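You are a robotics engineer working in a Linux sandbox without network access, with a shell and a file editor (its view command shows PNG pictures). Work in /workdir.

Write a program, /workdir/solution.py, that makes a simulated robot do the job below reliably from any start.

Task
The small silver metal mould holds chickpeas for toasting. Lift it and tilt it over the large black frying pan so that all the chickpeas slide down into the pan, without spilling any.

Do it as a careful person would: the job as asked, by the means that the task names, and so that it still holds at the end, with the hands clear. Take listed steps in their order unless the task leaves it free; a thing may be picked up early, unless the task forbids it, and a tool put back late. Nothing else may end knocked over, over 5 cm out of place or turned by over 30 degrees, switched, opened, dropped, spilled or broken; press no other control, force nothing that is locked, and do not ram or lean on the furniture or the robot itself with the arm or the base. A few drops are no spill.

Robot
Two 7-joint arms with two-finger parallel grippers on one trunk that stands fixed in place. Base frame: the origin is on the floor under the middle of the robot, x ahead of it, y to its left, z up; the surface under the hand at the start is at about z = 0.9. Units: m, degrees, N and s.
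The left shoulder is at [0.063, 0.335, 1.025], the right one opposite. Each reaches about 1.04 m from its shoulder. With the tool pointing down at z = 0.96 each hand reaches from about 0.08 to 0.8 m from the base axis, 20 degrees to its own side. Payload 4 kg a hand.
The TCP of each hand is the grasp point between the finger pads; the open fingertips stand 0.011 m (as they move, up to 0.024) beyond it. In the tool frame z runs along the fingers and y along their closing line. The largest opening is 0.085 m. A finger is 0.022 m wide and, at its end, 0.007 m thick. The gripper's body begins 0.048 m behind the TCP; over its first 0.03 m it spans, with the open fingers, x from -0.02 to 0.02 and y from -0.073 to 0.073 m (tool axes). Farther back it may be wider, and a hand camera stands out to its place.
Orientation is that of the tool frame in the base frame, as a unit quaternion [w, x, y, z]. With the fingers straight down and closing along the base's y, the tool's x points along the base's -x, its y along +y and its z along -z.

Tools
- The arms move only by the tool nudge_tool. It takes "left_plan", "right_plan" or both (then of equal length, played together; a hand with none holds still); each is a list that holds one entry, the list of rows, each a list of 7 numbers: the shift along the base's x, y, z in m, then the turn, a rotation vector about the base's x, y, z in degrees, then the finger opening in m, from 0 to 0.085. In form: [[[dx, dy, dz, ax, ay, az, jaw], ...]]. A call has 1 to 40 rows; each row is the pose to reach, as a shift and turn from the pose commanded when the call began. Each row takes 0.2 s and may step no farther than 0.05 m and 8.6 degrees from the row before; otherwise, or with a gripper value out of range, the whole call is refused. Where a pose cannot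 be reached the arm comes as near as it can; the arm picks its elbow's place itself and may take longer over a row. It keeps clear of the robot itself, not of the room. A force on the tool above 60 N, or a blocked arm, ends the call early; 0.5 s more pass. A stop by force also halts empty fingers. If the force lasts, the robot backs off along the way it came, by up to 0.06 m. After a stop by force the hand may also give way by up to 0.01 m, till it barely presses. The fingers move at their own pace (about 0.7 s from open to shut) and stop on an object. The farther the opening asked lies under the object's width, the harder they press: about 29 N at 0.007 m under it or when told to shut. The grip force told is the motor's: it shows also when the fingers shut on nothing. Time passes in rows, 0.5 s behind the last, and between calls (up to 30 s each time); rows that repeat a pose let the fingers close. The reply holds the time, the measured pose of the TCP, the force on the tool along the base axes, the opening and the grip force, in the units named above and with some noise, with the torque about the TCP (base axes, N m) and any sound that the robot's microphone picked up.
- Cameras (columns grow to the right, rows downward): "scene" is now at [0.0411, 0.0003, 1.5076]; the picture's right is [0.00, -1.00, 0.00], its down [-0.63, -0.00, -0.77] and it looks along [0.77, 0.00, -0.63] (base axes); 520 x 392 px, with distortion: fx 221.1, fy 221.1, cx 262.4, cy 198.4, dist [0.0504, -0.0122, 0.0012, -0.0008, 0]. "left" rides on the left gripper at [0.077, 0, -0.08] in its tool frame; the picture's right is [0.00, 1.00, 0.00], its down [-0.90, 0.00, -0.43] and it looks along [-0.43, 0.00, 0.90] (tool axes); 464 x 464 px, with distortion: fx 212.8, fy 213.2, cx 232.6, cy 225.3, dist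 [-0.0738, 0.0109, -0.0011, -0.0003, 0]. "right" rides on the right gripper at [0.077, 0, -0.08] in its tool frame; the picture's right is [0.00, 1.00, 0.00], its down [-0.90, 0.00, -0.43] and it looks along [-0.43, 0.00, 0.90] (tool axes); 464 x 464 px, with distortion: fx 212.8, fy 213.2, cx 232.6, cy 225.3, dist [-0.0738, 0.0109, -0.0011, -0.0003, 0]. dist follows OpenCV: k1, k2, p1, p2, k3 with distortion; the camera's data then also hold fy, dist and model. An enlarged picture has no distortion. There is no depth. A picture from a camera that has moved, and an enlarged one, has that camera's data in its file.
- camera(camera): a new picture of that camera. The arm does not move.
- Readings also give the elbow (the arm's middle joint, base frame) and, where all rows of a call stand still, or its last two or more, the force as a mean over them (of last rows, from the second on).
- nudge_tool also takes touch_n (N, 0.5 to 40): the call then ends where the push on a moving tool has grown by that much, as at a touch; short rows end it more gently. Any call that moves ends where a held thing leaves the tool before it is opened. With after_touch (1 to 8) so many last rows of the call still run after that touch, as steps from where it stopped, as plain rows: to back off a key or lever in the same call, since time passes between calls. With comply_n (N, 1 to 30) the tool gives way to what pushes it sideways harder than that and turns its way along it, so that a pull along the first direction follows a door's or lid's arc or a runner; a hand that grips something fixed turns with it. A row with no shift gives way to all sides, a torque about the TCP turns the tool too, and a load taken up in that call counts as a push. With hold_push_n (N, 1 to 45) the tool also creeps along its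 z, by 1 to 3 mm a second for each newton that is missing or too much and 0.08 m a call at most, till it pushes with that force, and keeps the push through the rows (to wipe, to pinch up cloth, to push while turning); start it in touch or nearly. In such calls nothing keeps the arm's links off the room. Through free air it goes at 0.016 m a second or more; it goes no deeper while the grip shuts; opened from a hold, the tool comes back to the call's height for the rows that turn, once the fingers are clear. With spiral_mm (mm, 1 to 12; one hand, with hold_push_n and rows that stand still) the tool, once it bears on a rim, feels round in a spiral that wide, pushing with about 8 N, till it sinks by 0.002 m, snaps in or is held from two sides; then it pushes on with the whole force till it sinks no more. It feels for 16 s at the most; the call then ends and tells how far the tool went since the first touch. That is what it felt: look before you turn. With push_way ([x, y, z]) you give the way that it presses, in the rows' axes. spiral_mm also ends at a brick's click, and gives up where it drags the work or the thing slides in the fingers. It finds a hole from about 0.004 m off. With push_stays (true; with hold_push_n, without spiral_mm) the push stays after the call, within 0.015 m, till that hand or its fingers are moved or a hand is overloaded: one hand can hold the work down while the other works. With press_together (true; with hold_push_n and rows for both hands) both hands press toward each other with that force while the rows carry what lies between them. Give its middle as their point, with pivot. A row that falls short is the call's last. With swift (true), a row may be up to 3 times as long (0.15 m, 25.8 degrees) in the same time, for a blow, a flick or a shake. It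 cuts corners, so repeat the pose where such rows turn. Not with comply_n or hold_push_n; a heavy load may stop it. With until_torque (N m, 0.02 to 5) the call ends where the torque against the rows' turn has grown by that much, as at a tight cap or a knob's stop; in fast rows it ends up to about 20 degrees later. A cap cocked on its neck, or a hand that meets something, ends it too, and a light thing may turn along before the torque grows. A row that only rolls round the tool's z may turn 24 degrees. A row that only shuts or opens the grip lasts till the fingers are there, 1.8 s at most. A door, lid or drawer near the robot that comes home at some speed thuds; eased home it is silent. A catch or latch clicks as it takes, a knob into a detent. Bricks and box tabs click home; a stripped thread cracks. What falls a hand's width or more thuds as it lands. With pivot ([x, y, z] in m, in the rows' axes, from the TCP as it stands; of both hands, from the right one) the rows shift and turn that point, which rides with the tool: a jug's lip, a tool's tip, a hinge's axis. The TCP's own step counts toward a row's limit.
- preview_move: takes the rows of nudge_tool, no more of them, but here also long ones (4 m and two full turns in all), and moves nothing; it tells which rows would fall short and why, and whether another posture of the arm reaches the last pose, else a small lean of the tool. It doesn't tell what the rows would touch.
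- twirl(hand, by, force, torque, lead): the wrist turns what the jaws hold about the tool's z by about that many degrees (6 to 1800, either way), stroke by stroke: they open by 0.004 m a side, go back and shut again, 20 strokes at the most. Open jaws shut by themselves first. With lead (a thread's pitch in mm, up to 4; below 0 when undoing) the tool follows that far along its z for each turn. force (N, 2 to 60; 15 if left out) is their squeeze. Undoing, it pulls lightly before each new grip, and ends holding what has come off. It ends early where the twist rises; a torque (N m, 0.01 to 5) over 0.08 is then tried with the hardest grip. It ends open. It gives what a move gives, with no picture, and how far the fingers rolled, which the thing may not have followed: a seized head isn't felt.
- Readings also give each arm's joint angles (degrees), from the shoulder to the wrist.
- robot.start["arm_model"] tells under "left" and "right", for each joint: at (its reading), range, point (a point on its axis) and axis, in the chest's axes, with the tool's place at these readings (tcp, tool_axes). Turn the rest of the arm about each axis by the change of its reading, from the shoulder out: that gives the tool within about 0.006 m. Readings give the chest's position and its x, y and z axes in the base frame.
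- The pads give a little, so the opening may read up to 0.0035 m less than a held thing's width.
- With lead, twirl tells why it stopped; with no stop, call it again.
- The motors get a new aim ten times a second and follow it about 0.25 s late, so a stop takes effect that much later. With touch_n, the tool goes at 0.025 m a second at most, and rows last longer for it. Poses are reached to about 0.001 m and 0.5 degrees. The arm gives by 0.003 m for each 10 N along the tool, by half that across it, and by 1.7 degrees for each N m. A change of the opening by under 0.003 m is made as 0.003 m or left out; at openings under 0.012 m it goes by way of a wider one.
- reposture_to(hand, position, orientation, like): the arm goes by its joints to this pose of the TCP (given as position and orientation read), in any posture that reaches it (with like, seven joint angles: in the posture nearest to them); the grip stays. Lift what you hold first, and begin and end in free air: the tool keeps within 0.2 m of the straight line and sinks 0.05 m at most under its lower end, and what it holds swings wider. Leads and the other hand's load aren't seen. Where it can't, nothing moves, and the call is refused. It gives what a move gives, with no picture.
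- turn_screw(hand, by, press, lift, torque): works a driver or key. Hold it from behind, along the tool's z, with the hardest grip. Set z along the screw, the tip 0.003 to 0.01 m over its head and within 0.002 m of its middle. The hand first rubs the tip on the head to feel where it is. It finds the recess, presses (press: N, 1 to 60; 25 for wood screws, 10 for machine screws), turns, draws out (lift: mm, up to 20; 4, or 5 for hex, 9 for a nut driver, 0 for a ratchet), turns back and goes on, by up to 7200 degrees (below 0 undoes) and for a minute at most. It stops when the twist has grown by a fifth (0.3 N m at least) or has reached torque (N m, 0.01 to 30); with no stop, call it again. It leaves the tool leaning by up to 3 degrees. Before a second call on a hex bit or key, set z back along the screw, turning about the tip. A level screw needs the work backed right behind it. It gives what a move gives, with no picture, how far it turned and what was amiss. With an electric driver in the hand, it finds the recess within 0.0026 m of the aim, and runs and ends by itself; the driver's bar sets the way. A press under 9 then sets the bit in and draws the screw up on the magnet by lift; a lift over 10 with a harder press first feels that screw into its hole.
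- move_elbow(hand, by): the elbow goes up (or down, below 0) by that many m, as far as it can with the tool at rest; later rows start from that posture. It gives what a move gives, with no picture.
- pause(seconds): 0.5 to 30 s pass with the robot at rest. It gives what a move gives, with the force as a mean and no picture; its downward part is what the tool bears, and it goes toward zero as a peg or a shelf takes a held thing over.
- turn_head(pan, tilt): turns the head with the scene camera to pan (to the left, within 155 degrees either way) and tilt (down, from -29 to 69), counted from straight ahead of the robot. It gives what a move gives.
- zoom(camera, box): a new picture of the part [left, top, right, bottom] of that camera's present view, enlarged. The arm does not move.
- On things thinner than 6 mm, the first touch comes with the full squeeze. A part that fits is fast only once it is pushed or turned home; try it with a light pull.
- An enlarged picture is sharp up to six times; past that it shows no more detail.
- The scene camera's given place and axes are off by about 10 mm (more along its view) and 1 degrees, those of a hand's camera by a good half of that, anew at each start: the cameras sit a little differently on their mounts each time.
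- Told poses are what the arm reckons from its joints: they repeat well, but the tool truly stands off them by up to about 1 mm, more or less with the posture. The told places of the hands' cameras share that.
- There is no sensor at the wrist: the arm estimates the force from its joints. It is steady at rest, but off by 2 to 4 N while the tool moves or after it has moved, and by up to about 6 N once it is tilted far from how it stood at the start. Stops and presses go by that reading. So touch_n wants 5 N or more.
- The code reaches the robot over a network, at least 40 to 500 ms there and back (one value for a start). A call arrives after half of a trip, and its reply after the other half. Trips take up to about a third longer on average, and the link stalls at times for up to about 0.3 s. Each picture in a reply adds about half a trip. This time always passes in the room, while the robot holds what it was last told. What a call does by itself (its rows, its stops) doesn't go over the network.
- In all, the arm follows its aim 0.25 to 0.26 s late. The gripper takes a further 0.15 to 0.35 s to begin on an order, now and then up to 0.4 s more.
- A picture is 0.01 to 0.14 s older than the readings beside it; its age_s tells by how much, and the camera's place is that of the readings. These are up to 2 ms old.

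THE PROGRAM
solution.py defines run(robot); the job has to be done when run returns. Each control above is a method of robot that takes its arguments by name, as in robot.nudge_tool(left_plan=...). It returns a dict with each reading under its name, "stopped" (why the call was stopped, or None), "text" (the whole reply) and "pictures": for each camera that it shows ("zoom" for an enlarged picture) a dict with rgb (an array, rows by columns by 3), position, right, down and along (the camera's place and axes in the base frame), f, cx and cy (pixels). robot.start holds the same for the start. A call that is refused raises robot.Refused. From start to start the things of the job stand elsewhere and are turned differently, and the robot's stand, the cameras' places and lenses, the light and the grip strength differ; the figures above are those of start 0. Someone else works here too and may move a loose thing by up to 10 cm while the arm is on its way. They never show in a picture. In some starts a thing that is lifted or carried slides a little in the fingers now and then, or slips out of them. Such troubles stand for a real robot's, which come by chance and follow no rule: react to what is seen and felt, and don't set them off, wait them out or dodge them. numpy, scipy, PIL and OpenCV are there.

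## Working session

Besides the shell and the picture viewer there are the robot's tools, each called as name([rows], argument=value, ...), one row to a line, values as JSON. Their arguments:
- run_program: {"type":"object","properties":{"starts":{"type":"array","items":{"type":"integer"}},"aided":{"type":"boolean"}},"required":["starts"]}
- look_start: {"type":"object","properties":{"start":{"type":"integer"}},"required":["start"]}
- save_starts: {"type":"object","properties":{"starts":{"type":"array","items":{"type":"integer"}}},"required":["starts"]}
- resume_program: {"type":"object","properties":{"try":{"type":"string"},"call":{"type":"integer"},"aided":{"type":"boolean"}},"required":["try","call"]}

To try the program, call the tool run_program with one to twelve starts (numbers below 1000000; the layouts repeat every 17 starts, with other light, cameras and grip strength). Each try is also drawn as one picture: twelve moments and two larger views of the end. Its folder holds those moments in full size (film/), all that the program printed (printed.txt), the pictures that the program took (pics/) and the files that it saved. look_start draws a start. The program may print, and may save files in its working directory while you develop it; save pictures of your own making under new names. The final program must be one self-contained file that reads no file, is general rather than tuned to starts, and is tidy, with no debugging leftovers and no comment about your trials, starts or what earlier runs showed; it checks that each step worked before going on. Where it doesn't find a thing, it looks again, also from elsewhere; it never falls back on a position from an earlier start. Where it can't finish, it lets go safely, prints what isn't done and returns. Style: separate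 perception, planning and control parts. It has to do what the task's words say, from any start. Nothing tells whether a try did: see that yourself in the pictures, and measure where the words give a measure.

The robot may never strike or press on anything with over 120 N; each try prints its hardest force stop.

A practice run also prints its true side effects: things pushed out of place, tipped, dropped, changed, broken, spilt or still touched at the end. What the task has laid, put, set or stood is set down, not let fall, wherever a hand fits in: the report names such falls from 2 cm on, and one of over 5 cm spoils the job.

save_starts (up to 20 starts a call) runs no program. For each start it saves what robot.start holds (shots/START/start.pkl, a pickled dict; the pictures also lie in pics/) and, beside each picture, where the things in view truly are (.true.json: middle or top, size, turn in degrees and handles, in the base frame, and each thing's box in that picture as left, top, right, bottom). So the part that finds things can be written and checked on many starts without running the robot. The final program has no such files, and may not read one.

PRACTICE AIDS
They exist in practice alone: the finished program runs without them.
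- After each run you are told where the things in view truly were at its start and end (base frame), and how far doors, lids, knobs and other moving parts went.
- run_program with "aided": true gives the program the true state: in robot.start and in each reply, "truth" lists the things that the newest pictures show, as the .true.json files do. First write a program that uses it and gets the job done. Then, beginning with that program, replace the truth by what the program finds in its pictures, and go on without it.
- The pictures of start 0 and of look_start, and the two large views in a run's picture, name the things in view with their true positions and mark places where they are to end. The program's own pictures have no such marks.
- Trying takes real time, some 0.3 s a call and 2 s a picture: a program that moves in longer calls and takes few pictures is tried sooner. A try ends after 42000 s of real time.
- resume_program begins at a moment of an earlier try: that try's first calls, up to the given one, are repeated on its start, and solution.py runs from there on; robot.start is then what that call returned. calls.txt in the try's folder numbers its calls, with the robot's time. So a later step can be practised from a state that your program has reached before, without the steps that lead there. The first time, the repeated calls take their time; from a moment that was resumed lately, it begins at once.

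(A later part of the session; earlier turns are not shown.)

run_program(starts=[2,5,8,11,14,20,22,31,33,35,36,40], aided=true)

```text
start 2: the program ran to its end; ended at 115 s after 73 calls; force stops 0; side effects: flanera tipped; picture: runs/024_start2/film.png
truly, at the start (base frame, m): flan mould middle [0.526, 0.39, 0.924], turned -162.0 degrees; large frying pan middle [0.787, -0.283, 0.951], turned -98.0 degrees; oven function knob middle [0.362, -0.223, 0.8], turned to 0.0 degrees (shut 0.0, open 180.0); dishwasher delay button middle [0.338, 0.176, 0.783], slid to -0.0 (shut 0.0, open 0.002); dishwasher half load button middle [0.338, 0.139, 0.783], slid to -0.0 (shut 0.0, open 0.002); oven temperature knob middle [0.362, -0.293, 0.8], turned to 0.0 degrees (shut 0.0, open 275.0)
truly, at the end (base frame, m): flan mould middle [0.757, -0.244, 0.933], turned -115.0 degrees; large frying pan middle [0.787, -0.283, 0.951], turned -98.0 degrees; sponge middle [0.41, -0.75, 0.916]; saucepan middle [0.551, -0.402, 0.967], turned 75.0 degrees; tongs arm middle [0.826, 0.439, 0.996], turned to 0.2 degrees (shut 0.0, open 18.0); kitchen tongs middle [0.854, 0.432, 1.02], turned 167.0 degrees; front right ring knob middle [0.362, -0.58, 0.8], turned to 0.0 degrees (shut 0.0, open 240.0); back right ring knob middle [0.362, -0.511, 0.8], turned to 0.0 degrees (shut 0.0, open 240.0); nylon scraper middle [0.841, 0.509, 1.011], turned 73.0 degrees; microwave door middle [0.528, -0.934, 1.051], turned to 0.0 degrees (shut 0.0, open 100.0); wooden fork middle [0.852, 0.526, 1.029], turned 88.0 degrees; back left ring knob middle [0.362, -0.442, 0.8], turned to 0.0 degrees (shut 0.0, open 240.0); nylon serving spoon middle [0.89, 0.457, 1.044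], turned -53.0 degrees; hood light button middle [0.65, -0.521, 1.506], slid to -0.0 (shut 0.0, open 0.002)
truly, parts that move: oven function knob turns from 0 (shut) to 180 (open) degrees: 0 at the start, 0 to 0 on the way, 0 at the end; dishwasher delay button slides from 0 (shut) to 2 (open) mm: -0 at the start, -0 to -0 on the way, -0 at the end; dishwasher half load button slides from 0 (shut) to 2 (open) mm: -0 at the start, -0 to -0 on the way, -0 at the end; oven temperature knob turns from 0 (shut) to 275 (open) degrees: 0 at the start, 0 to 0 on the way, 0 at the end; front right ring knob turns from 0 (shut) to 240 (open) degrees: 0 at the start, 0 to 0 on the way, 0 at the end; back right ring knob turns from 0 (shut) to 240 (open) degrees: 0 at the start, 0 to 0 on the way, 0 at the end; microwave door turns from 0 (shut) to 100 (open) degrees: 0 at the start, 0 to 0 on the way, 0 at the end; back left ring knob turns from 0 (shut) to 240 (open) degrees: 0 at the start, 0 to 0 on the way, 0 at the end
The fingers span 64.4 mm of the mould.
The mould has slid in the fingers; seating it again.
Setback: the mould is not between the fingers.
Setback: the hand's camera does not see the mould.
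Could not go on: the mould is not to be seen standing on the counter.
Not done: the chickpeas have not all been poured.
Not done: the mould has not been seen standing in its place again.

start 5: the program ran to its end; ended at 95 s after 49 calls; force stops 0; side effects: none; picture: runs/024_start5/film.png
truly, at the start (base frame, m): flan mould middle [0.497, 0.347, 0.924], turned 130.0 degrees; large frying pan middle [0.787, -0.283, 0.951], turned -98.0 degrees; oven function knob middle [0.362, -0.223, 0.8], turned to 0.0 degrees (shut 0.0, open 180.0); dishwasher start button middle [0.338, 0.041, 0.783], slid to -0.0 (shut 0.0, open 0.002); oven temperature knob middle [0.362, -0.293, 0.8], turned to 0.0 degrees (shut 0.0, open 275.0)
truly, at the end (base frame, m): flan mould middle [0.494, 0.345, 0.924], turned 117.0 degrees; large frying pan middle [0.787, -0.283, 0.951], turned -98.0 degrees; sponge middle [0.41, -0.75, 0.916]; saucepan middle [0.551, -0.402, 0.967], turned 75.0 degrees; tongs arm middle [0.826, 0.439, 0.996], turned to 0.2 degrees (shut 0.0, open 18.0); dishwasher quick button middle [0.338, 0.373, 0.783], slid to -0.0 (shut 0.0, open 0.002); dishwasher intensive button middle [0.338, 0.405, 0.783], slid to -0.0 (shut 0.0, open 0.002); kitchen tongs middle [0.854, 0.432, 1.02], turned 167.0 degrees; front right ring knob middle [0.362, -0.58, 0.8], turned to 0.0 degrees (shut 0.0, open 240.0); dishwasher auto button middle [0.338, 0.437, 0.783], slid to -0.0 (shut 0.0, open 0.002); microwave door middle [0.528, -0.934, 1.051], turned to 0.0 degrees (shut 0.0, open 100.0); back right ring knob middle [0.362, -0.511, 0.8], turned to 0.0 degrees (shut 0.0, open 240.0); dishwasher eco button middle [0.338, 0.469, 0.783],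 slid to -0.0 (shut 0.0, open 0.002); nylon scraper middle [0.841, 0.509, 1.011], turned 73.0 degrees; dishwasher delay button middle [0.338, 0.176, 0.783], slid to -0.0 (shut 0.0, open 0.002); wooden fork middle [0.852, 0.526, 1.029], turned 88.0 degrees
truly, parts that move: oven function knob turns from 0 (shut) to 180 (open) degrees: 0 at the start, 0 to 0 on the way, 0 at the end; dishwasher start button slides from 0 (shut) to 2 (open) mm: -0 at the start, -0 to -0 on the way, -0 at the end; oven temperature knob turns from 0 (shut) to 275 (open) degrees: 0 at the start, 0 to 0 on the way, 0 at the end; front right ring knob turns from 0 (shut) to 240 (open) degrees: 0 at the start, 0 to 0 on the way, 0 at the end; microwave door turns from 0 (shut) to 100 (open) degrees: 0 at the start, 0 to 0 on the way, 0 at the end; back right ring knob turns from 0 (shut) to 240 (open) degrees: 0 at the start, 0 to 0 on the way, 0 at the end; back left ring knob turns from 0 (shut) to 240 (open) degrees: 0 at the start, 0 to 0 on the way, 0 at the end; tongs arm turns from 0 (shut) to 18 (open) degrees: 0.2 at the start, 0.2 to 0.2 on the way, 0.2 at the end
The fingers span 64.4 mm of the mould.
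debug 21.3 0.08
The mould is empty and the chickpeas lie in the pan.

start 8: the program ran to its end; ended at 94 s after 49 calls; force stops 0; side effects: none; picture: runs/024_start8/film.png
truly, at the start (base frame, m): flan mould middle [0.33, 0.142, 0.924], turned -46.0 degrees; large frying pan middle [0.737, -0.233, 0.951], turned -98.0 degrees; saucepan middle [0.501, -0.352, 0.967], turned 75.0 degrees; oven function knob middle [0.312, -0.173, 0.8], turned to 0.0 degrees (shut 0.0, open 180.0); oven temperature knob middle [0.312, -0.243, 0.8], turned to 0.0 degrees (shut 0.0, open 275.0); dishwasher half load button middle [0.288, 0.189, 0.783], slid to -0.0 (shut 0.0, open 0.002); dishwasher delay button middle [0.288, 0.226, 0.783], slid to -0.0 (shut 0.0, open 0.002); front left ring knob middle [0.312, -0.323, 0.8], turned to 0.0 degrees (shut 0.0, open 240.0); dishwasher start button middle [0.288, 0.091, 0.783], slid to -0.0 (shut 0.0, open 0.002)
truly, at the end (base frame, m): flan mould middle [0.33, 0.143, 0.924], turned -50.0 degrees; large frying pan middle [0.737, -0.233, 0.951], turned -98.0 degrees; sponge middle [0.36, -0.7, 0.916]; tongs arm middle [0.776, 0.489, 0.996], turned to 0.2 degrees (shut 0.0, open 18.0); saucepan middle [0.501, -0.352, 0.967], turned 75.0 degrees; kitchen tongs middle [0.804, 0.482, 1.02], turned 167.0 degrees; nylon serving spoon middle [0.84, 0.507, 1.044], turned -53.0 degrees; nylon scraper middle [0.791, 0.56, 1.011], turned 73.0 degrees; front right ring knob middle [0.312, -0.53, 0.8], turned to 0.0 degrees (shut 0.0, open 240.0); microwave door middle [0.478, -0.884, 1.051], turned to 0.0 degrees (shut 0.0, open 100.0); tongs lock ring middle [0.877, 0.465, 1.156], slid to 0.0 (shut 0.0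, open 0.006); back right ring knob middle [0.312, -0.461, 0.8], turned to 0.0 degrees (shut 0.0, open 240.0); wooden fork middle [0.802, 0.576, 1.029], turned 88.0 degrees; salt jar middle [0.838, 0.417, 0.959], turned -90.0 degrees; dishwasher quick button middle [0.288, 0.423, 0.783], slid to -0.0 (shut 0.0, open 0.002); wooden spatula middle [0.864, 0.52, 1.067], turned -27.0 degrees
truly, parts that move: oven function knob turns from 0 (shut) to 180 (open) degrees: 0 at the start, 0 to 0 on the way, 0 at the end; oven temperature knob turns from 0 (shut) to 275 (open) degrees: 0 at the start, 0 to 0 on the way, 0 at the end; dishwasher half load button slides from 0 (shut) to 2 (open) mm: -0 at the start, -0 to -0 on the way, -0 at the end; dishwasher delay button slides from 0 (shut) to 2 (open) mm: -0 at the start, -0 to -0 on the way, -0 at the end; front left ring knob turns from 0 (shut) to 240 (open) degrees: 0 at the start, 0 to 0 on the way, 0 at the end; dishwasher start button slides from 0 (shut) to 2 (open) mm: -0 at the start, -0 to -0 on the way, -0 at the end; front right ring knob turns from 0 (shut) to 240 (open) degrees: 0 at the start, 0 to 0 on the way, 0 at the end; microwave door turns from 0 (shut) to 100 (open) degrees: 0 at the start, 0 to 0 on the way, 0 at the end
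The fingers span 64.8 mm of the mould.
debug 19.6 0.00
The mould is empty and the chickpeas lie in the pan.

start 11: the program ran to its end; ended at 120 s after 73 calls; force stops 0; side effects: flanera tipped; picture: runs/024_start11/film.png
truly, at the start (base frame, m): flan mould middle [0.61, 0.135, 0.924], turned 4.0 degrees; large frying pan middle [0.787, -0.283, 0.951], turned -98.0 degrees; saucepan middle [0.551, -0.402, 0.967], turned 75.0 degrees; oven function knob middle [0.362, -0.223, 0.8], turned to 0.0 degrees (shut 0.0, open 180.0)
truly, at the end (base frame, m): flan mould middle [0.772, -0.261, 0.933], turned 7.0 degrees; large frying pan middle [0.787, -0.283, 0.951], turned -98.0 degrees; tongs arm middle [0.826, 0.439, 0.996], turned to 0.2 degrees (shut 0.0, open 18.0); dishwasher quick button middle [0.338, 0.373, 0.783], slid to -0.0 (shut 0.0, open 0.002); sponge middle [0.41, -0.75, 0.916]; dishwasher intensive button middle [0.338, 0.405, 0.783], slid to -0.0 (shut 0.0, open 0.002); saucepan middle [0.551, -0.402, 0.967], turned 75.0 degrees; kitchen tongs middle [0.854, 0.432, 1.02], turned 167.0 degrees; dishwasher auto button middle [0.338, 0.437, 0.783], slid to -0.0 (shut 0.0, open 0.002); dishwasher eco button middle [0.338, 0.469, 0.783], slid to -0.0 (shut 0.0, open 0.002); nylon scraper middle [0.841, 0.509, 1.011], turned 73.0 degrees; dishwasher delay button middle [0.338, 0.176, 0.783], slid to -0.0 (shut 0.0, open 0.002); wooden fork middle [0.852, 0.526, 1.029], turned 88.0 degrees; dishwasher power button middle [0.338, 0.513, 0.783], slid to -0.0 (shut 0.0, open 0.002); nylon serving spoon middle [0.89, 0.457, 1.044], turned -53.0 degrees; dishwasher half load button middle [0.338, 0.139, 0.783], slid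 to -0.0 (shut 0.0, open 0.002)
truly, parts that move: oven function knob turns from 0 (shut) to 180 (open) degrees: 0 at the start, 0 to 0 on the way, 0 at the end; front right ring knob turns from 0 (shut) to 240 (open) degrees: 0 at the start, 0 to 0 on the way, 0 at the end; tongs arm turns from 0 (shut) to 18 (open) degrees: 0.2 at the start, 0.2 to 0.2 on the way, 0.2 at the end; dishwasher quick button slides from 0 (shut) to 2 (open) mm: -0 at the start, -0 to -0 on the way, -0 at the end; dishwasher intensive button slides from 0 (shut) to 2 (open) mm: -0 at the start, -0 to -0 on the way, -0 at the end; dishwasher auto button slides from 0 (shut) to 2 (open) mm: -0 at the start, -0 to -0 on the way, -0 at the end; dishwasher eco button slides from 0 (shut) to 2 (open) mm: -0 at the start, -0 to -0 on the way, -0 at the end; dishwasher delay button slides from 0 (shut) to 2 (open) mm: -0 at the start, -0 to -0 on the way, -0 at the end
The fingers span 64.4 mm of the mould.
The mould has slid in the fingers; seating it again.
Setback: the mould is not between the fingers.
Setback: the hand's camera does not see the mould.
Could not go on: the mould is not to be seen standing on the counter.
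Not done: the chickpeas have not all been poured.
Not done: the mould has not been seen standing in its place again.

start 14: the program ran to its end; ended at 116 s after 49 calls; force stops 0; side effects: none; picture: runs/024_start14/film.png
truly, at the start (base frame, m): flan mould middle [0.646, 0.161, 0.924], turned -115.0 degrees; large frying pan middle [0.837, -0.333, 0.951], turned -98.0 degrees; oven function knob middle [0.412, -0.273, 0.8], turned to 0.0 degrees (shut 0.0, open 180.0); dishwasher delay button middle [0.388, 0.126, 0.783], slid to -0.0 (shut 0.0, open 0.002); dishwasher half load button middle [0.388, 0.089, 0.783], slid to -0.0 (shut 0.0, open 0.002); oven temperature knob middle [0.412, -0.343, 0.8], turned to 0.0 degrees (shut 0.0, open 275.0)
truly, at the end (base frame, m): flan mould middle [0.647, 0.161, 0.924], turned -108.0 degrees; large frying pan middle [0.837, -0.333, 0.951], turned -98.0 degrees; dishwasher quick button middle [0.388, 0.323, 0.783], slid to -0.0 (shut 0.0, open 0.002); dishwasher intensive button middle [0.388, 0.355, 0.783], slid to -0.0 (shut 0.0, open 0.002); dishwasher auto button middle [0.388, 0.387, 0.783], slid to -0.0 (shut 0.0, open 0.002); dishwasher eco button middle [0.388, 0.419, 0.783], slid to -0.0 (shut 0.0, open 0.002); saucepan middle [0.601, -0.452, 0.967], turned 75.0 degrees; dishwasher power button middle [0.388, 0.463, 0.783], slid to -0.0 (shut 0.0, open 0.002); sponge middle [0.46, -0.8, 0.916]; back right ring knob middle [0.412, -0.561, 0.8], turned to 0.0 degrees (shut 0.0, open 240.0); tongs arm middle [0.876, 0.389, 0.996], turned to 0.2 degrees (shut 0.0, open 18.0); back left ring knob middle [0.412, -0.492, 0.8], turned to 0.0 degrees (shut 0.0, open 240.0);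 front right ring knob middle [0.412, -0.63, 0.8], turned to 0.0 degrees (shut 0.0, open 240.0); dishwasher delay button middle [0.388, 0.126, 0.783], slid to -0.0 (shut 0.0, open 0.002); kitchen tongs middle [0.904, 0.382, 1.02], turned 167.0 degrees; front left ring knob middle [0.412, -0.423, 0.8], turned to 0.0 degrees (shut 0.0, open 240.0)
truly, parts that move: oven function knob turns from 0 (shut) to 180 (open) degrees: 0 at the start, 0 to 0 on the way, 0 at the end; dishwasher delay button slides from 0 (shut) to 2 (open) mm: -0 at the start, -0 to -0 on the way, -0 at the end; dishwasher half load button slides from 0 (shut) to 2 (open) mm: -0 at the start, -0 to -0 on the way, -0 at the end; oven temperature knob turns from 0 (shut) to 275 (open) degrees: 0 at the start, 0 to 0 on the way, 0 at the end; back right ring knob turns from 0 (shut) to 240 (open) degrees: 0 at the start, 0 to 0 on the way, 0 at the end; back left ring knob turns from 0 (shut) to 240 (open) degrees: 0 at the start, 0 to 0 on the way, 0 at the end; front right ring knob turns from 0 (shut) to 240 (open) degrees: 0 at the start, 0 to 0 on the way, 0 at the end; front left ring knob turns from 0 (shut) to 240 (open) degrees: 0 at the start, 0 to 0 on the way, 0 at the end
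The fingers span 63.9 mm of the mould.
debug 16.3 0.00
The mould is empty and the chickpeas lie in the pan.

start 20: the program ran to its end; ended at 135 s after 63 calls; force stops 0; side effects: none; picture: runs/024_start20/film.png
truly, at the start (base frame, m): flan mould middle [0.44, 0.217, 0.924], turned -99.0 degrees; large frying pan middle [0.837, -0.283, 0.951], turned -98.0 degrees; oven function knob middle [0.412, -0.223, 0.8], turned to 0.0 degrees (shut 0.0, open 180.0); dishwasher half load button middle [0.388, 0.139, 0.783], slid to -0.0 (shut 0.0, open 0.002); dishwasher delay button middle [0.388, 0.176, 0.783], slid to -0.0 (shut 0.0, open 0.002); dishwasher start button middle [0.388, 0.041, 0.783], slid to -0.0 (shut 0.0, open 0.002); oven temperature knob middle [0.412, -0.293, 0.8], turned to 0.0 degrees (shut 0.0, open 275.0)
truly, at the end (base frame, m): flan mould middle [0.438, 0.214, 0.924], turned -86.0 degrees; large frying pan middle [0.837, -0.283, 0.951], turned -98.0 degrees; sponge middle [0.46, -0.75, 0.916]; dishwasher quick button middle [0.388, 0.373, 0.783], slid to -0.0 (shut 0.0, open 0.002); dishwasher intensive button middle [0.388, 0.405, 0.783], slid to -0.0 (shut 0.0, open 0.002); dishwasher auto button middle [0.388, 0.437, 0.783], slid to -0.0 (shut 0.0, open 0.002); dishwasher eco button middle [0.388, 0.469, 0.783], slid to -0.0 (shut 0.0, open 0.002); saucepan middle [0.601, -0.402, 0.967], turned 75.0 degrees; dishwasher delay button middle [0.388, 0.176, 0.783], slid to -0.0 (shut 0.0, open 0.002); front right ring knob middle [0.412, -0.58, 0.8], turned to 0.0 degrees (shut 0.0, open 240.0); dishwasher power button middle [0.388, 0.513, 0.783], slid to -0.0 (shut 0.0, open 0.002); back right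 ring knob middle [0.412, -0.511, 0.8], turned to 0.0 degrees (shut 0.0, open 240.0); dishwasher half load button middle [0.388, 0.139, 0.783], slid to -0.0 (shut 0.0, open 0.002); tongs arm middle [0.876, 0.439, 0.996], turned to 0.2 degrees (shut 0.0, open 18.0); back left ring knob middle [0.412, -0.442, 0.8], turned to 0.0 degrees (shut 0.0, open 240.0)
truly, parts that move: oven function knob turns from 0 (shut) to 180 (open) degrees: 0 at the start, 0 to 0 on the way, 0 at the end; dishwasher half load button slides from 0 (shut) to 2 (open) mm: -0 at the start, -0 to -0 on the way, -0 at the end; dishwasher delay button slides from 0 (shut) to 2 (open) mm: -0 at the start, -0 to -0 on the way, -0 at the end; dishwasher start button slides from 0 (shut) to 2 (open) mm: -0 at the start, -0 to -0 on the way, -0 at the end; oven temperature knob turns from 0 (shut) to 275 (open) degrees: 0 at the start, 0 to 0 on the way, 0 at the end; front right ring knob turns from 0 (shut) to 240 (open) degrees: 0 at the start, 0 to 0 on the way, 0 at the end; back right ring knob turns from 0 (shut) to 240 (open) degrees: 0 at the start, 0 to 0 on the way, 0 at the end; back left ring knob turns from 0 (shut) to 240 (open) degrees: 0 at the start, 0 to 0 on the way, 0 at the end
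The fingers span 65.4 mm of the mould.
The fingers span 66.1 mm of the mould.
The fingers span 65.4 mm of the mould.
The fingers span 65.4 mm of the mould.
The fingers span 65.0 mm of the mould.
debug 19.0 0.13
The mould is empty and the chickpeas lie in the pan.

start 22: the program ran to its end; ended at 90 s after 49 calls; force stops 0; side effects: none; picture: runs/024_start22/film.png
truly, at the start (base frame, m): flan mould middle [0.497, 0.347, 0.924], turned 130.0 degrees; large frying pan middle [0.787, -0.283, 0.951], turned -98.0 degrees; oven function knob middle [0.362, -0.223, 0.8], turned to 0.0 degrees (shut 0.0, open 180.0); dishwasher delay button middle [0.338, 0.176, 0.783], slid to -0.0 (shut 0.0, open 0.002); dishwasher half load button middle [0.338, 0.139, 0.783], slid to -0.0 (shut 0.0, open 0.002); oven temperature knob middle [0.362, -0.293, 0.8], turned to 0.0 degrees (shut 0.0, open 275.0); saucepan middle [0.551, -0.402, 0.967], turned 75.0 degrees; dishwasher start button middle [0.338, 0.041, 0.783], slid to -0.0 (shut 0.0, open 0.002)
truly, at the end (base frame, m): flan mould middle [0.491, 0.346, 0.924], turned 118.0 degrees; large frying pan middle [0.787, -0.283, 0.951], turned -98.0 degrees; sponge middle [0.41, -0.75, 0.916]; saucepan middle [0.551, -0.402, 0.967], turned 75.0 degrees; tongs arm middle [0.826, 0.439, 0.996], turned to 0.2 degrees (shut 0.0, open 18.0); dishwasher quick button middle [0.338, 0.373, 0.783], slid to -0.0 (shut 0.0, open 0.002); dishwasher intensive button middle [0.338, 0.405, 0.783], slid to -0.0 (shut 0.0, open 0.002); kitchen tongs middle [0.854, 0.432, 1.02], turned 167.0 degrees; front right ring knob middle [0.362, -0.58, 0.8], turned to 0.0 degrees (shut 0.0, open 240.0); dishwasher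 auto button middle [0.338, 0.437, 0.783], slid to -0.0 (shut 0.0, open 0.002); back right ring knob middle [0.362, -0.511, 0.8], turned to 0.0 degrees (shut 0.0, open 240.0); dishwasher eco button middle [0.338, 0.469, 0.783], slid to -0.0 (shut 0.0, open 0.002); nylon scraper middle [0.841, 0.509, 1.011], turned 73.0 degrees; dishwasher delay button middle [0.338, 0.176, 0.783], slid to -0.0 (shut 0.0, open 0.002); back left ring knob middle [0.362, -0.442, 0.8], turned to 0.0 degrees (shut 0.0, open 240.0); wooden fork middle [0.852, 0.526, 1.029], turned 88.0 degrees
truly, parts that move: oven function knob turns from 0 (shut) to 180 (open) degrees: 0 at the start, 0 to 0 on the way, 0 at the end; dishwasher delay button slides from 0 (shut) to 2 (open) mm: -0 at the start, -0 to -0 on the way, -0 at the end; dishwasher half load button slides from 0 (shut) to 2 (open) mm: -0 at the start, -0 to -0 on the way, -0 at the end; oven temperature knob turns from 0 (shut) to 275 (open) degrees: 0 at the start, 0 to 0 on the way, 0 at the end; dishwasher start button slides from 0 (shut) to 2 (open) mm: -0 at the start, -0 to -0 on the way, -0 at the end; front right ring knob turns from 0 (shut) to 240 (open) degrees: 0 at the start, 0 to 0 on the way, 0 at the end; back right ring knob turns from 0 (shut) to 240 (open) degrees: 0 at the start, 0 to 0 on the way, 0 at the end; back left ring knob turns from 0 (shut) to 240 (open) degrees: 0 at the start, 0 to 0 on the way, 0 at the end
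The fingers span 64.4 mm of the mould.
debug 14.5 0.00
The mould is empty and the chickpeas lie in the pan.

start 31: the program ran to its end; ended at 111 s after 51 calls; force stops 0; side effects: none; picture: runs/024_start31/film.png
truly, at the start (base frame, m): flan mould middle [0.646, 0.161, 0.924], turned -115.0 degrees; large frying pan middle [0.837, -0.333, 0.951], turned -98.0 degrees; oven function knob middle [0.412, -0.273, 0.8], turned to 0.0 degrees (shut 0.0, open 180.0); oven temperature knob middle [0.412, -0.343, 0.8], turned to 0.0 degrees (shut 0.0, open 275.0)
truly, at the end (base frame, m): flan mould middle [0.643, 0.162, 0.924], turned -111.0 degrees; large frying pan middle [0.837, -0.333, 0.951], turned -98.0 degrees; dishwasher quick button middle [0.388, 0.323, 0.783], slid to -0.0 (shut 0.0, open 0.002); dishwasher intensive button middle [0.388, 0.355, 0.783], slid to -0.0 (shut 0.0, open 0.002); dishwasher auto button middle [0.388, 0.387, 0.783], slid to -0.0 (shut 0.0, open 0.002); dishwasher eco button middle [0.388, 0.419, 0.783], slid to -0.0 (shut 0.0, open 0.002); dishwasher power button middle [0.388, 0.463, 0.783], slid to -0.0 (shut 0.0, open 0.002); saucepan middle [0.601, -0.452, 0.967], turned 75.0 degrees; tongs arm middle [0.876, 0.389, 0.996], turned to 0.2 degrees (shut 0.0, open 18.0); back right ring knob middle [0.412, -0.561, 0.8], turned to 0.0 degrees (shut 0.0, open 240.0); sponge middle [0.46, -0.8, 0.916]; back left ring knob middle [0.412, -0.492, 0.8], turned to 0.0 degrees (shut 0.0, open 240.0); dishwasher delay button middle [0.388, 0.126, 0.783], slid to -0.0 (shut 0.0, open 0.002); front right ring knob middle [0.412, -0.63, 0.8], turned to 0.0 degrees (shut 0.0, open 240.0); kitchen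 tongs middle [0.904, 0.382, 1.02], turned 167.0 degrees; front left ring knob middle [0.412, -0.423, 0.8], turned to 0.0 degrees (shut 0.0, open 240.0)
truly, parts that move: oven function knob turns from 0 (shut) to 180 (open) degrees: 0 at the start, 0 to 0 on the way, 0 at the end; oven temperature knob turns from 0 (shut) to 275 (open) degrees: 0 at the start, 0 to 0 on the way, 0 at the end; back right ring knob turns from 0 (shut) to 240 (open) degrees: 0 at the start, 0 to 0 on the way, 0 at the end; back left ring knob turns from 0 (shut) to 240 (open) degrees: 0 at the start, 0 to 0 on the way, 0 at the end; front right ring knob turns from 0 (shut) to 240 (open) degrees: 0 at the start, 0 to 0 on the way, 0 at the end; front left ring knob turns from 0 (shut) to 240 (open) degrees: 0 at the start, 0 to 0 on the way, 0 at the end; dishwasher quick button slides from 0 (shut) to 2 (open) mm: -0 at the start, -0 to -0 on the way, -0 at the end; dishwasher intensive button slides from 0 (shut) to 2 (open) mm: -0 at the start, -0 to -0 on the way, -0 at the end
The fingers span 64.8 mm of the mould.
The mould has slid in the fingers; seating it again.
debug 17.2 0.00
The mould is empty and the chickpeas lie in the pan.

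start 33: the program ran to its end; ended at 112 s after 70 calls; force stops 0; side effects: flanera tipped; picture: runs/024_start33/film.png
truly, at the start (base frame, m): flan mould middle [0.659, 0.317, 0.924], turned -168.0 degrees; large frying pan middle [0.837, -0.283, 0.951], turned -98.0 degrees; oven function knob middle [0.412, -0.223, 0.8], turned to 0.0 degrees (shut 0.0, open 180.0); dishwasher power button middle [0.388, 0.513, 0.783], slid to -0.0 (shut 0.0, open 0.002); oven temperature knob middle [0.412, -0.293, 0.8], turned to 0.0 degrees (shut 0.0, open 275.0)
truly, at the end (base frame, m): flan mould middle [0.852, -0.269, 0.938], turned -172.0 degrees; large frying pan middle [0.837, -0.283, 0.951], turned -98.0 degrees; sponge middle [0.46, -0.75, 0.916]; saucepan middle [0.601, -0.402, 0.967], turned 75.0 degrees; front right ring knob middle [0.412, -0.58, 0.8], turned to 0.0 degrees (shut 0.0, open 240.0); dishwasher power button middle [0.388, 0.513, 0.783], slid to -0.0 (shut 0.0, open 0.002); back right ring knob middle [0.412, -0.511, 0.8], turned to 0.0 degrees (shut 0.0, open 240.0); dishwasher eco button middle [0.388, 0.469, 0.783], slid to -0.0 (shut 0.0, open 0.002); dishwasher auto button middle [0.388, 0.437, 0.783], slid to -0.0 (shut 0.0, open 0.002); dishwasher intensive button middle [0.388, 0.405, 0.783], slid to -0.0 (shut 0.0, open 0.002); back left ring knob middle [0.412, -0.442, 0.8], turned to 0.0 degrees (shut 0.0, open 240.0); dishwasher quick button middle [0.388, 0.373, 0.783], slid to -0.0 (shut 0.0, open 0.002)
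truly, parts that move: oven function knob turns from 0 (shut) to 180 (open) degrees: 0 at the start, 0 to 0 on the way, 0 at the end; dishwasher power button slides from 0 (shut) to 2 (open) mm: -0 at the start, -0 to -0 on the way, -0 at the end; oven temperature knob turns from 0 (shut) to 275 (open) degrees: 0 at the start, 0 to 0 on the way, 0 at the end; front right ring knob turns from 0 (shut) to 240 (open) degrees: 0 at the start, 0 to 0 on the way, 0 at the end; back right ring knob turns from 0 (shut) to 240 (open) degrees: 0 at the start, 0 to 0 on the way, 0 at the end; back left ring knob turns from 0 (shut) to 240 (open) degrees: 0 at the start, 0 to 0 on the way, 0 at the end; dishwasher eco button slides from 0 (shut) to 2 (open) mm: -0 at the start, -0 to -0 on the way, -0 at the end; dishwasher quick button slides from 0 (shut) to 2 (open) mm: -0 at the start, -0 to -0 on the way, -0 at the end
The fingers span 70.4 mm of the mould.
The fingers span 64.4 mm of the mould.
The mould has slid in the fingers; seating it again.
Setback: the mould is not between the fingers.
Setback: the hand's camera does not see the mould.
Could not go on: the mould is not to be seen standing on the counter.
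Could not go on: the left arm falls short of its pose.
Not done: the chickpeas have not all been poured.
Not done: the mould has not been seen standing in its place again.

start 35: the program ran to its end; ended at 106 s after 52 calls; force stops 0; side effects: none; picture: runs/024_start35/film.png
truly, at the start (base frame, m): flan mould middle [0.481, 0.423, 0.924], turned 116.0 degrees; large frying pan middle [0.787, -0.233, 0.951], turned -98.0 degrees; oven function knob middle [0.362, -0.173, 0.8], turned to 0.0 degrees (shut 0.0, open 180.0); dishwasher delay button middle [0.338, 0.226, 0.783], slid to -0.0 (shut 0.0, open 0.002); dishwasher half load button middle [0.338, 0.189, 0.783], slid to -0.0 (shut 0.0, open 0.002); dishwasher quick button middle [0.338, 0.423, 0.783], slid to -0.0 (shut 0.0, open 0.002); dishwasher start button middle [0.338, 0.091, 0.783], slid to -0.0 (shut 0.0, open 0.002)
truly, at the end (base frame, m): flan mould middle [0.48, 0.422, 0.924], turned 121.0 degrees; large frying pan middle [0.787, -0.233, 0.951], turned -98.0 degrees; sponge middle [0.41, -0.7, 0.916]; microwave door middle [0.528, -0.884, 1.051], turned to 0.0 degrees (shut 0.0, open 100.0); saucepan middle [0.551, -0.352, 0.967], turned 75.0 degrees; dishwasher quick button middle [0.338, 0.423, 0.783], slid to -0.0 (shut 0.0, open 0.002); tongs arm middle [0.826, 0.489, 0.996], turned to 0.2 degrees (shut 0.0, open 18.0); dishwasher delay button middle [0.338, 0.226, 0.783], slid to -0.0 (shut 0.0, open 0.002); dishwasher intensive button middle [0.338, 0.455, 0.783], slid to -0.0 (shut 0.0, open 0.002); front right ring knob middle [0.362, -0.53, 0.8], turned to 0.0 degrees (shut 0.0, open 240.0); kitchen tongs middle [0.854, 0.482, 1.02], turned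 167.0 degrees; dishwasher half load button middle [0.338, 0.189, 0.783], slid to -0.0 (shut 0.0, open 0.002); dishwasher auto button middle [0.338, 0.487, 0.783], slid to -0.0 (shut 0.0, open 0.002); dishwasher eco button middle [0.338, 0.519, 0.783], slid to -0.0 (shut 0.0, open 0.002); back right ring knob middle [0.362, -0.461, 0.8], turned to 0.0 degrees (shut 0.0, open 240.0); hood light button middle [0.65, -0.471, 1.506], slid to -0.0 (shut 0.0, open 0.002)
truly, parts that move: oven function knob turns from 0 (shut) to 180 (open) degrees: 0 at the start, 0 to 0 on the way, 0 at the end; dishwasher delay button slides from 0 (shut) to 2 (open) mm: -0 at the start, -0 to -0 on the way, -0 at the end; dishwasher half load button slides from 0 (shut) to 2 (open) mm: -0 at the start, -0 to -0 on the way, -0 at the end; dishwasher quick button slides from 0 (shut) to 2 (open) mm: -0 at the start, -0 to -0 on the way, -0 at the end; dishwasher start button slides from 0 (shut) to 2 (open) mm: -0 at the start, -0 to -0 on the way, -0 at the end; microwave door turns from 0 (shut) to 100 (open) degrees: 0 at the start, 0 to 0 on the way, 0 at the end; front right ring knob turns from 0 (shut) to 240 (open) degrees: 0 at the start, 0 to 0 on the way, 0 at the end; back right ring knob turns from 0 (shut) to 240 (open) degrees: 0 at the start, 0 to 0 on the way, 0 at the end
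The fingers span 66.0 mm of the mould.
The fingers span 65.2 mm of the mould.
debug 22.0 0.00
The mould is empty and the chickpeas lie in the pan.

start 36: the program ran to its end; ended at 371 s after 134 calls; force stops 0; side effects: none; picture: runs/024_start36/film.png
truly, at the start (base frame, m): flan mould middle [0.526, 0.39, 0.924], turned -162.0 degrees; large frying pan middle [0.787, -0.283, 0.951], turned -98.0 degrees; oven function knob middle [0.362, -0.223, 0.8], turned to 0.0 degrees (shut 0.0, open 180.0); dishwasher delay button middle [0.338, 0.176, 0.783], slid to -0.0 (shut 0.0, open 0.002); dishwasher half load button middle [0.338, 0.139, 0.783], slid to -0.0 (shut 0.0, open 0.002); oven temperature knob middle [0.362, -0.293, 0.8], turned to 0.0 degrees (shut 0.0, open 275.0); dishwasher start button middle [0.338, 0.041, 0.783], slid to -0.0 (shut 0.0, open 0.002)
truly, at the end (base frame, m): flan mould middle [0.535, -0.015, 0.927], turned -35.0 degrees; large frying pan middle [0.787, -0.283, 0.951], turned -98.0 degrees; sponge middle [0.41, -0.75, 0.916]; saucepan middle [0.551, -0.402, 0.967], turned 75.0 degrees; tongs arm middle [0.826, 0.439, 0.996], turned to 0.2 degrees (shut 0.0, open 18.0); dishwasher quick button middle [0.338, 0.373, 0.783], slid to -0.0 (shut 0.0, open 0.002); kitchen tongs middle [0.854, 0.432, 1.02], turned 167.0 degrees; dishwasher intensive button middle [0.338, 0.405, 0.783], slid to -0.0 (shut 0.0, open 0.002); front right ring knob middle [0.362, -0.58, 0.8], turned to 0.0 degrees (shut 0.0, open 240.0); dishwasher auto button middle [0.338, 0.437, 0.783], slid to -0.0 (shut 0.0, open 0.002); back right ring knob middle [0.362, -0.511, 0.8], turned to 0.0 degrees (shut 0.0, open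 240.0); microwave door middle [0.528, -0.934, 1.051], turned to 0.0 degrees (shut 0.0, open 100.0); dishwasher eco button middle [0.338, 0.469, 0.783], slid to -0.0 (shut 0.0, open 0.002); nylon scraper middle [0.841, 0.509, 1.011], turned 73.0 degrees; dishwasher delay button middle [0.338, 0.176, 0.783], slid to -0.0 (shut 0.0, open 0.002); wooden fork middle [0.852, 0.526, 1.029], turned 88.0 degrees
truly, parts that move: oven function knob turns from 0 (shut) to 180 (open) degrees: 0 at the start, 0 to 0 on the way, 0 at the end; dishwasher delay button slides from 0 (shut) to 2 (open) mm: -0 at the start, -0 to -0 on the way, -0 at the end; dishwasher half load button slides from 0 (shut) to 2 (open) mm: -0 at the start, -0 to -0 on the way, -0 at the end; oven temperature knob turns from 0 (shut) to 275 (open) degrees: 0 at the start, 0 to 0 on the way, 0 at the end; dishwasher start button slides from 0 (shut) to 2 (open) mm: -0 at the start, -0 to -0 on the way, -0 at the end; front right ring knob turns from 0 (shut) to 240 (open) degrees: 0 at the start, 0 to 0 on the way, 0 at the end; back right ring knob turns from 0 (shut) to 240 (open) degrees: 0 at the start, 0 to 0 on the way, 0 at the end; microwave door turns from 0 (shut) to 100 (open) degrees: 0 at the start, 0 to 0 on the way, 0 at the end
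The fingers span 63.9 mm of the mould.
The mould has slid in the fingers; seating it again.
Setback: the mould is not between the fingers.
Setback: the hand's camera does not see the mould.
Setback: the hand's camera does not see the mould.
Setback: the hand's camera does not see the mould.
Setback: the hand's camera does not see the mould.
Setback: the hand's camera does not see the mould.
Setback: the hand's camera does not see the mould.
Setback: the hand's camera does not see the mould.
Could not go on: there were too many setbacks.
Not done: the chickpeas have not all been poured.
Not done: the mould has not been seen standing in its place again.

start 40: the program ran to its end; ended at 99 s after 54 calls; force stops 0; side effects: none; picture: runs/024_start40/film.png
truly, at the start (base frame, m): flan mould middle [0.579, 0.17, 0.924], turned 20.0 degrees; large frying pan middle [0.737, -0.283, 0.951], turned -98.0 degrees; oven function knob middle [0.312, -0.223, 0.8], turned to 0.0 degrees (shut 0.0, open 180.0); saucepan middle [0.501, -0.402, 0.967], turned 75.0 degrees; dishwasher half load button middle [0.288, 0.139, 0.783], slid to -0.0 (shut 0.0, open 0.002); dishwasher delay button middle [0.288, 0.176, 0.783], slid to -0.0 (shut 0.0, open 0.002); oven temperature knob middle [0.312, -0.293, 0.8], turned to 0.0 degrees (shut 0.0, open 275.0); dishwasher start button middle [0.288, 0.041, 0.783], slid to -0.0 (shut 0.0, open 0.002)
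truly, at the end (base frame, m): flan mould middle [0.588, 0.171, 0.924], turned 61.0 degrees; large frying pan middle [0.737, -0.283, 0.951], turned -98.0 degrees; sponge middle [0.36, -0.75, 0.916]; saucepan middle [0.501, -0.402, 0.967], turned 75.0 degrees; tongs arm middle [0.776, 0.439, 0.996], turned to 0.2 degrees (shut 0.0, open 18.0); kitchen tongs middle [0.804, 0.432, 1.02], turned 167.0 degrees; nylon scraper middle [0.791, 0.509, 1.011], turned 73.0 degrees; nylon serving spoon middle [0.84, 0.457, 1.044], turned -53.0 degrees; wooden fork middle [0.802, 0.526, 1.029], turned 88.0 degrees; front right ring knob middle [0.312, -0.58, 0.8], turned to 0.0 degrees (shut 0.0, open 240.0); plastic cooking spoon middle [0.825, 0.537, 1.047], turned 101.0 degrees; back right ring knob middle [0.312, -0.511, 0.8], turned to 0.0 degrees (shut 0.0, open 240.0); salt jar middle [0.838, 0.367, 0.959], turned -90.0 degrees; wooden spatula middle [0.864, 0.47, 1.067], turned -27.0 degrees; utensil crock middle [0.815, 0.493, 0.97], turned -90.0 degrees; dishwasher quick button middle [0.288, 0.373, 0.783], slid to -0.0 (shut 0.0, open 0.002)
truly, parts that move: oven function knob turns from 0 (shut) to 180 (open) degrees: 0 at the start, 0 to 0 on the way, 0 at the end; dishwasher half load button slides from 0 (shut) to 2 (open) mm: -0 at the start, -0 to -0 on the way, -0 at the end; dishwasher delay button slides from 0 (shut) to 2 (open) mm: -0 at the start, -0 to -0 on the way, -0 at the end; oven temperature knob turns from 0 (shut) to 275 (open) degrees: 0 at the start, 0 to 0 on the way, 0 at the end; dishwasher start button slides from 0 (shut) to 2 (open) mm: -0 at the start, -0 to -0 on the way, -0 at the end; microwave door turns from 0 (shut) to 100 (open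) degrees: 0 at the start, 0 to 0 on the way, 0 at the end; dishwasher power button slides from 0 (shut) to 2 (open) mm: -0 at the start, -0 to -0 on the way, -0 at the end; dishwasher eco button slides from 0 (shut) to 2 (open) mm: -0 at the start, -0 to -0 on the way, -0 at the end
The fingers span 72.3 mm of the mould.
The fingers span 64.5 mm of the mould.
debug 19.8 0.00
The mould is empty and the chickpeas lie in the pan.
```

```bash
cd /workdir; cp dev/v3.py solution.py; cat > dev/hl.sh <<'E'
#!/bin/bash
# usage: hl.sh run start...
r=$1; shift
for s in "$@"; do echo "== $s"; grep -v 'jaw85' /workdir/runs/${r}_start$s/out.txt | sed -E 's/ l p\[[ ]*([-0-9]+)\.[ ]*([-0-9]+)\.[ ]*([-0-9]+)\.\]/ z\3/; s/jaw([0-9]+)\.[0-9] gap/j\1 g/; s/ F[0-9]+//; s/stopped in row ([0-9]+).*/STOP\1/; s/\.\s+/,/g; s/\.\]/]/; s/^([0-9]+)\.[0-9]/\1/; s/ up/ u/' | cut -c1-60 | tr '\n' '|' | sed 's/  */ /g; s/ |/|/g'; echo; done
E
chmod +x dev/hl.sh; dev/hl.sh 024 2 11 33 36 20 31 40 35
```

```text
== 2
41 z931 u15 j54 g64.4 m[-6,-1,3] t0 y-1|42 z950 u15 j54 g64.4 m[-6,0,3] t0 y-1|44 z1090 u15 j54 g64.4 m[-6,-0,3] t0 y-0|48 z1112 u15 j54 g62.3 m[-3,0,2] t2 y-0|51 z1057 u15 j54 g62.3 m[-2,-0,2] t2 y-1|54 z1042 u48 j54 g62.3 m[-2,-1,2] t37 y15|55 z1042 u48 j44 g62.3 m[-2,-1,2] t37 y15|59 z976 u77 j44 g62.3 m[-3,-1,2] t68 y-10|61 z983 u127 j44 g60.7 m[1,0,1] t117 y-11|67 z1058 u15 j44 g57.5 m[ 6,-1,-0] t4 y0|69 z1058 u15 j62 g62.1 m[-118,37,40] t180 y17|70 z1058 u15 j54 g54.1 m[-118,37,40] t180 y17|
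== 11
44 z930 u15 j54 g64.4 m[-5,1,3] t1 y0|45 z950 u15 j54 g64.4 m[-5,0,3] t1 y0|48 z1090 u15 j54 g61.6 m[-1,0,1] t4 y0|51 z1112 u15 j54 g61.6 m[-0,-0,1] t4 y-0|53 z1057 u15 j54 g61.6 m[0,0,1] t4 y-0|56 z1042 u48 j54 g61.3 m[-0,0,1] t39 y15|57 z1042 u48 j44 g61.3 m[-0,0,1] t39 y15|61 z981 u77 j44 g61.3 m[-1,0,1] t69 y-10|63 z987 u127 j44 g59.9 m[ 2,-0,0] t118 y-13|69 z1061 u15 j44 g59.9 m[ 2,0,-0] t5 y-0|71 z1061 u15 j62 g62.4 m[-115,39,64] t180 y16|73 z1061 u15 j54 g54.3 m[-115,40,64] t180 y16|
== 33
44 z931 u15 j54 g70.4 m[-7,0,1] t0 y16|49 z930 u15 j54 g64.4 m[-6,-0,0] t0 y1|50 z951 u15 j54 g64.4 m[-6,-0,1] t0 y1|53 z1091 u15 j54 g62.4 m[-3,0,-1] t2 y1|58 z1112 u15 j54 g62.4 m[-3,0,-0] t2 y0|61 z1058 u15 j54 g60.4 m[ 1,0,-1] t4 y1|63 z1057 u15 j62 g62.0 m[-103,34,79] t82 y17|64 z1057 u15 j54 g54.0 m[-103,35,78] t82 y17|
== 36
43 z930 u15 j54 g63.9 m[-5,-1,1] t1 y-1|45 z950 u15 j54 g62.1 m[-2,0,-1] t3 y-1|47 z1090 u15 j54 g62.1 m[-2,0,-1] t3 y-1|52 z1112 u15 j54 g59.7 m[ 2,0,-2] t6 y-1|53 z1112 u15 j62 g62.4 m[-213,-3,-94] t15 y5|55 z1112 u15 j54 g54.4 m[-215,-9,-89] t6 y-2|
== 20
51 z931 u15 j54 g65.4 m[-6,-2,-5] t3 y6|56 z931 u15 j54 g66.1 m[-8,-0,-4] t0 y-1|62 z931 u15 j54 g65.4 m[-8,-0,-3] t0 y4|67 z930 u15 j54 g65.4 m[-7,-0,-3] t0 y0|72 z930 u15 j54 g65.0 m[-7,-0,-3] t0 y2|74 z951 u15 j54 g65.0 m[-8,-0,-3] t0 y2|76 z1091 u15 j54 g65.7 m[-16,1,3] t6 y0|82 z1112 u15 j54 g65.7 m[-15,1,2] t6 y0|86 z1058 u15 j54 g65.7 m[-16,1,2] t6 y0|88 z1043 u46 j54 g65.0 m[-12,3,2] t26 y11|91 z1042 u45 j44 g65.0 m[-12,2,2] t26 y11|96 z979 u76 j44 g65.0 m[-13,2,2] t60 y24|99 z989 u129 j44 g64.2 m[-11,3,1] t108 y21|105 z1059 u15 j44 g64.2 m[-10,3,1] t10 y1|106 z1058 u15 j54 g64.2 m[-10,3,1] t10 y0|109 z1114 u15 j54 g64.2 m[-11,3,2] t10 y0|113 z1090 u15 j54 g64.2 m[-10,3,2] t10 y-0|115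 z956 u15 j54 g64.2 m[-10,3,2] t10 y-0|118 z939 u15 j54 g64.2 m[-11,2,2] t10 y-0 STOP8|119 z939 u15 j54 g64.2 m[-11,3,2] t10 y1 STOP3|121 z939 u15 j54 g64.2 m[-11,3,1] t9 y1 STOP3|
== 31
51 z931 u15 j54 g64.8 m[-7,0,1] t0 y1|52 z951 u15 j54 g64.8 m[-7,1,0] t0 y1|54 z1091 u15 j54 g64.8 m[-7,0,-0] t0 y1|60 z1112 u15 j54 g62.0 m[-2,0,-1] t4 y1|63 z1057 u15 j54 g62.0 m[-3,0,-1] t4 y1|66 z1042 u44 j54 g62.0 m[-3,0,-1] t35 y16|68 z1042 u44 j44 g61.5 m[-2,0,-1] t35 y16|72 z979 u76 j44 g58.7 m[ 3,-0,-2] t72 y-21|75 z992 u131 j44 g58.7 m[ 3,0,-2] t125 y-23|81 z1059 u14 j44 g58.7 m[ 4,-0,-2] t7 y1|83 z1057 u15 j62 g62.5 m[-5,0,-0] t12 y1|85 z1057 u15 j54 g62.5 m[-5,0,-0] t12 y1|86 z1057 u15 j54 g62.5 m[-5,0,-0] t12 y1|89 z1113 u15 j54 g62.5 m[-6,0,0] t12 y1|92 z1090 u15 j54 g62.5 m[-6,-0,-0] t12 y0|95 z956 u15 j54 g62.5 m[-6,-0,-0] t11 y0|98 z935 u14 j54 g62.5 m[-6,0,-0] t11 y0 STOP11|
== 40
44 z931 u15 j54 g72.3 m[-7,-0,1] t0 y-24|49 z931 u15 j54 g64.5 m[-5,-1,-2] t4 y4|50 z951 u15 j54 g64.5 m[-6,-1,-1] t4 y4|52 z1090 u15 j54 g64.7 m[-6,-1,-2] t4 y4|56 z1111 u15 j54 g64.5 m[-6,-2,-2] t4 y4|59 z1057 u15 j54 g64.5 m[-6,-1,-2] t4 y4|61 z1042 u48 j54 g64.5 m[-5,-1,-2] t37 y24|62 z1042 u48 j44 g64.5 m[-5,-1,-2] t37 y24|66 z978 u77 j44 g64.5 m[-6,-1,-2] t69 y2|69 z986 u127 j44 g64.5 m[-5,-1,-2] t115 y24|75 z1060 u15 j44 g63.7 m[-1,-3,-3] t9 y2|76 z1060 u15 j54 g63.7 m[-1,-3,-2] t9 y3|78 z1114 u15 j54 g63.7 m[-0,-4,-4] t11 y1|82 z1091 u15 j54 g63.2 m[-0,-3,-3] t11 y0|84 z957 u15 j54 g64.5 m[-24,-5,6] t20 y-3|85 z956 u15 j54 g64.5 m[-24,-5,5] t18 y-2 STOP3|86 z955 u15 j54 g64.5 m[-24,-5,5] t17 y-2 STOP3|88 z954 u15 j54 g64.5 m[-23,-5,4] t17 y-2 STOP3|
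== 35
46 z931 u15 j54 g66.0 m[-6,-0,-3] t4 y7|51 z930 u15 j54 g65.2 m[-7,2,-2] t0 y-3|52 z951 u15 j54 g65.2 m[-7,2,-2] t0 y-3|54 z1090 u15 j54 g64.3 m[-4,3,-2] t5 y-4|60 z1112 u15 j54 g64.3 m[-5,2,-2] t4 y-3|64 z1056 u15 j54 g64.3 m[-5,2,-2] t4 y-4|67 z1042 u48 j54 g64.3 m[-4,3,-1] t32 y5|69 z1042 u48 j44 g64.3 m[-4,3,-1] t32 y5|73 z978 u77 j44 g64.3 m[-2,3,-1] t63 y18|75 z984 u127 j44 g64.3 m[-1,1,-1] t110 y22|81 z1058 u15 j44 g64.3 m[-5,2,-2] t4 y-4|83 z1059 u15 j54 g64.3 m[-5,2,-2] t4 y-4|85 z1114 u15 j54 g64.3 m[-5,2,-2] t4 y-4|89 z1089 u15 j54 g64.0 m[-2,3,-2] t7 y-3|91 z956 u15 j54 g64.0 m[-2,3,-2] t7 y-4|95 z930 u15 j54 g64.0 m[-2,4,-3] t7 y-4 STOP12|
```

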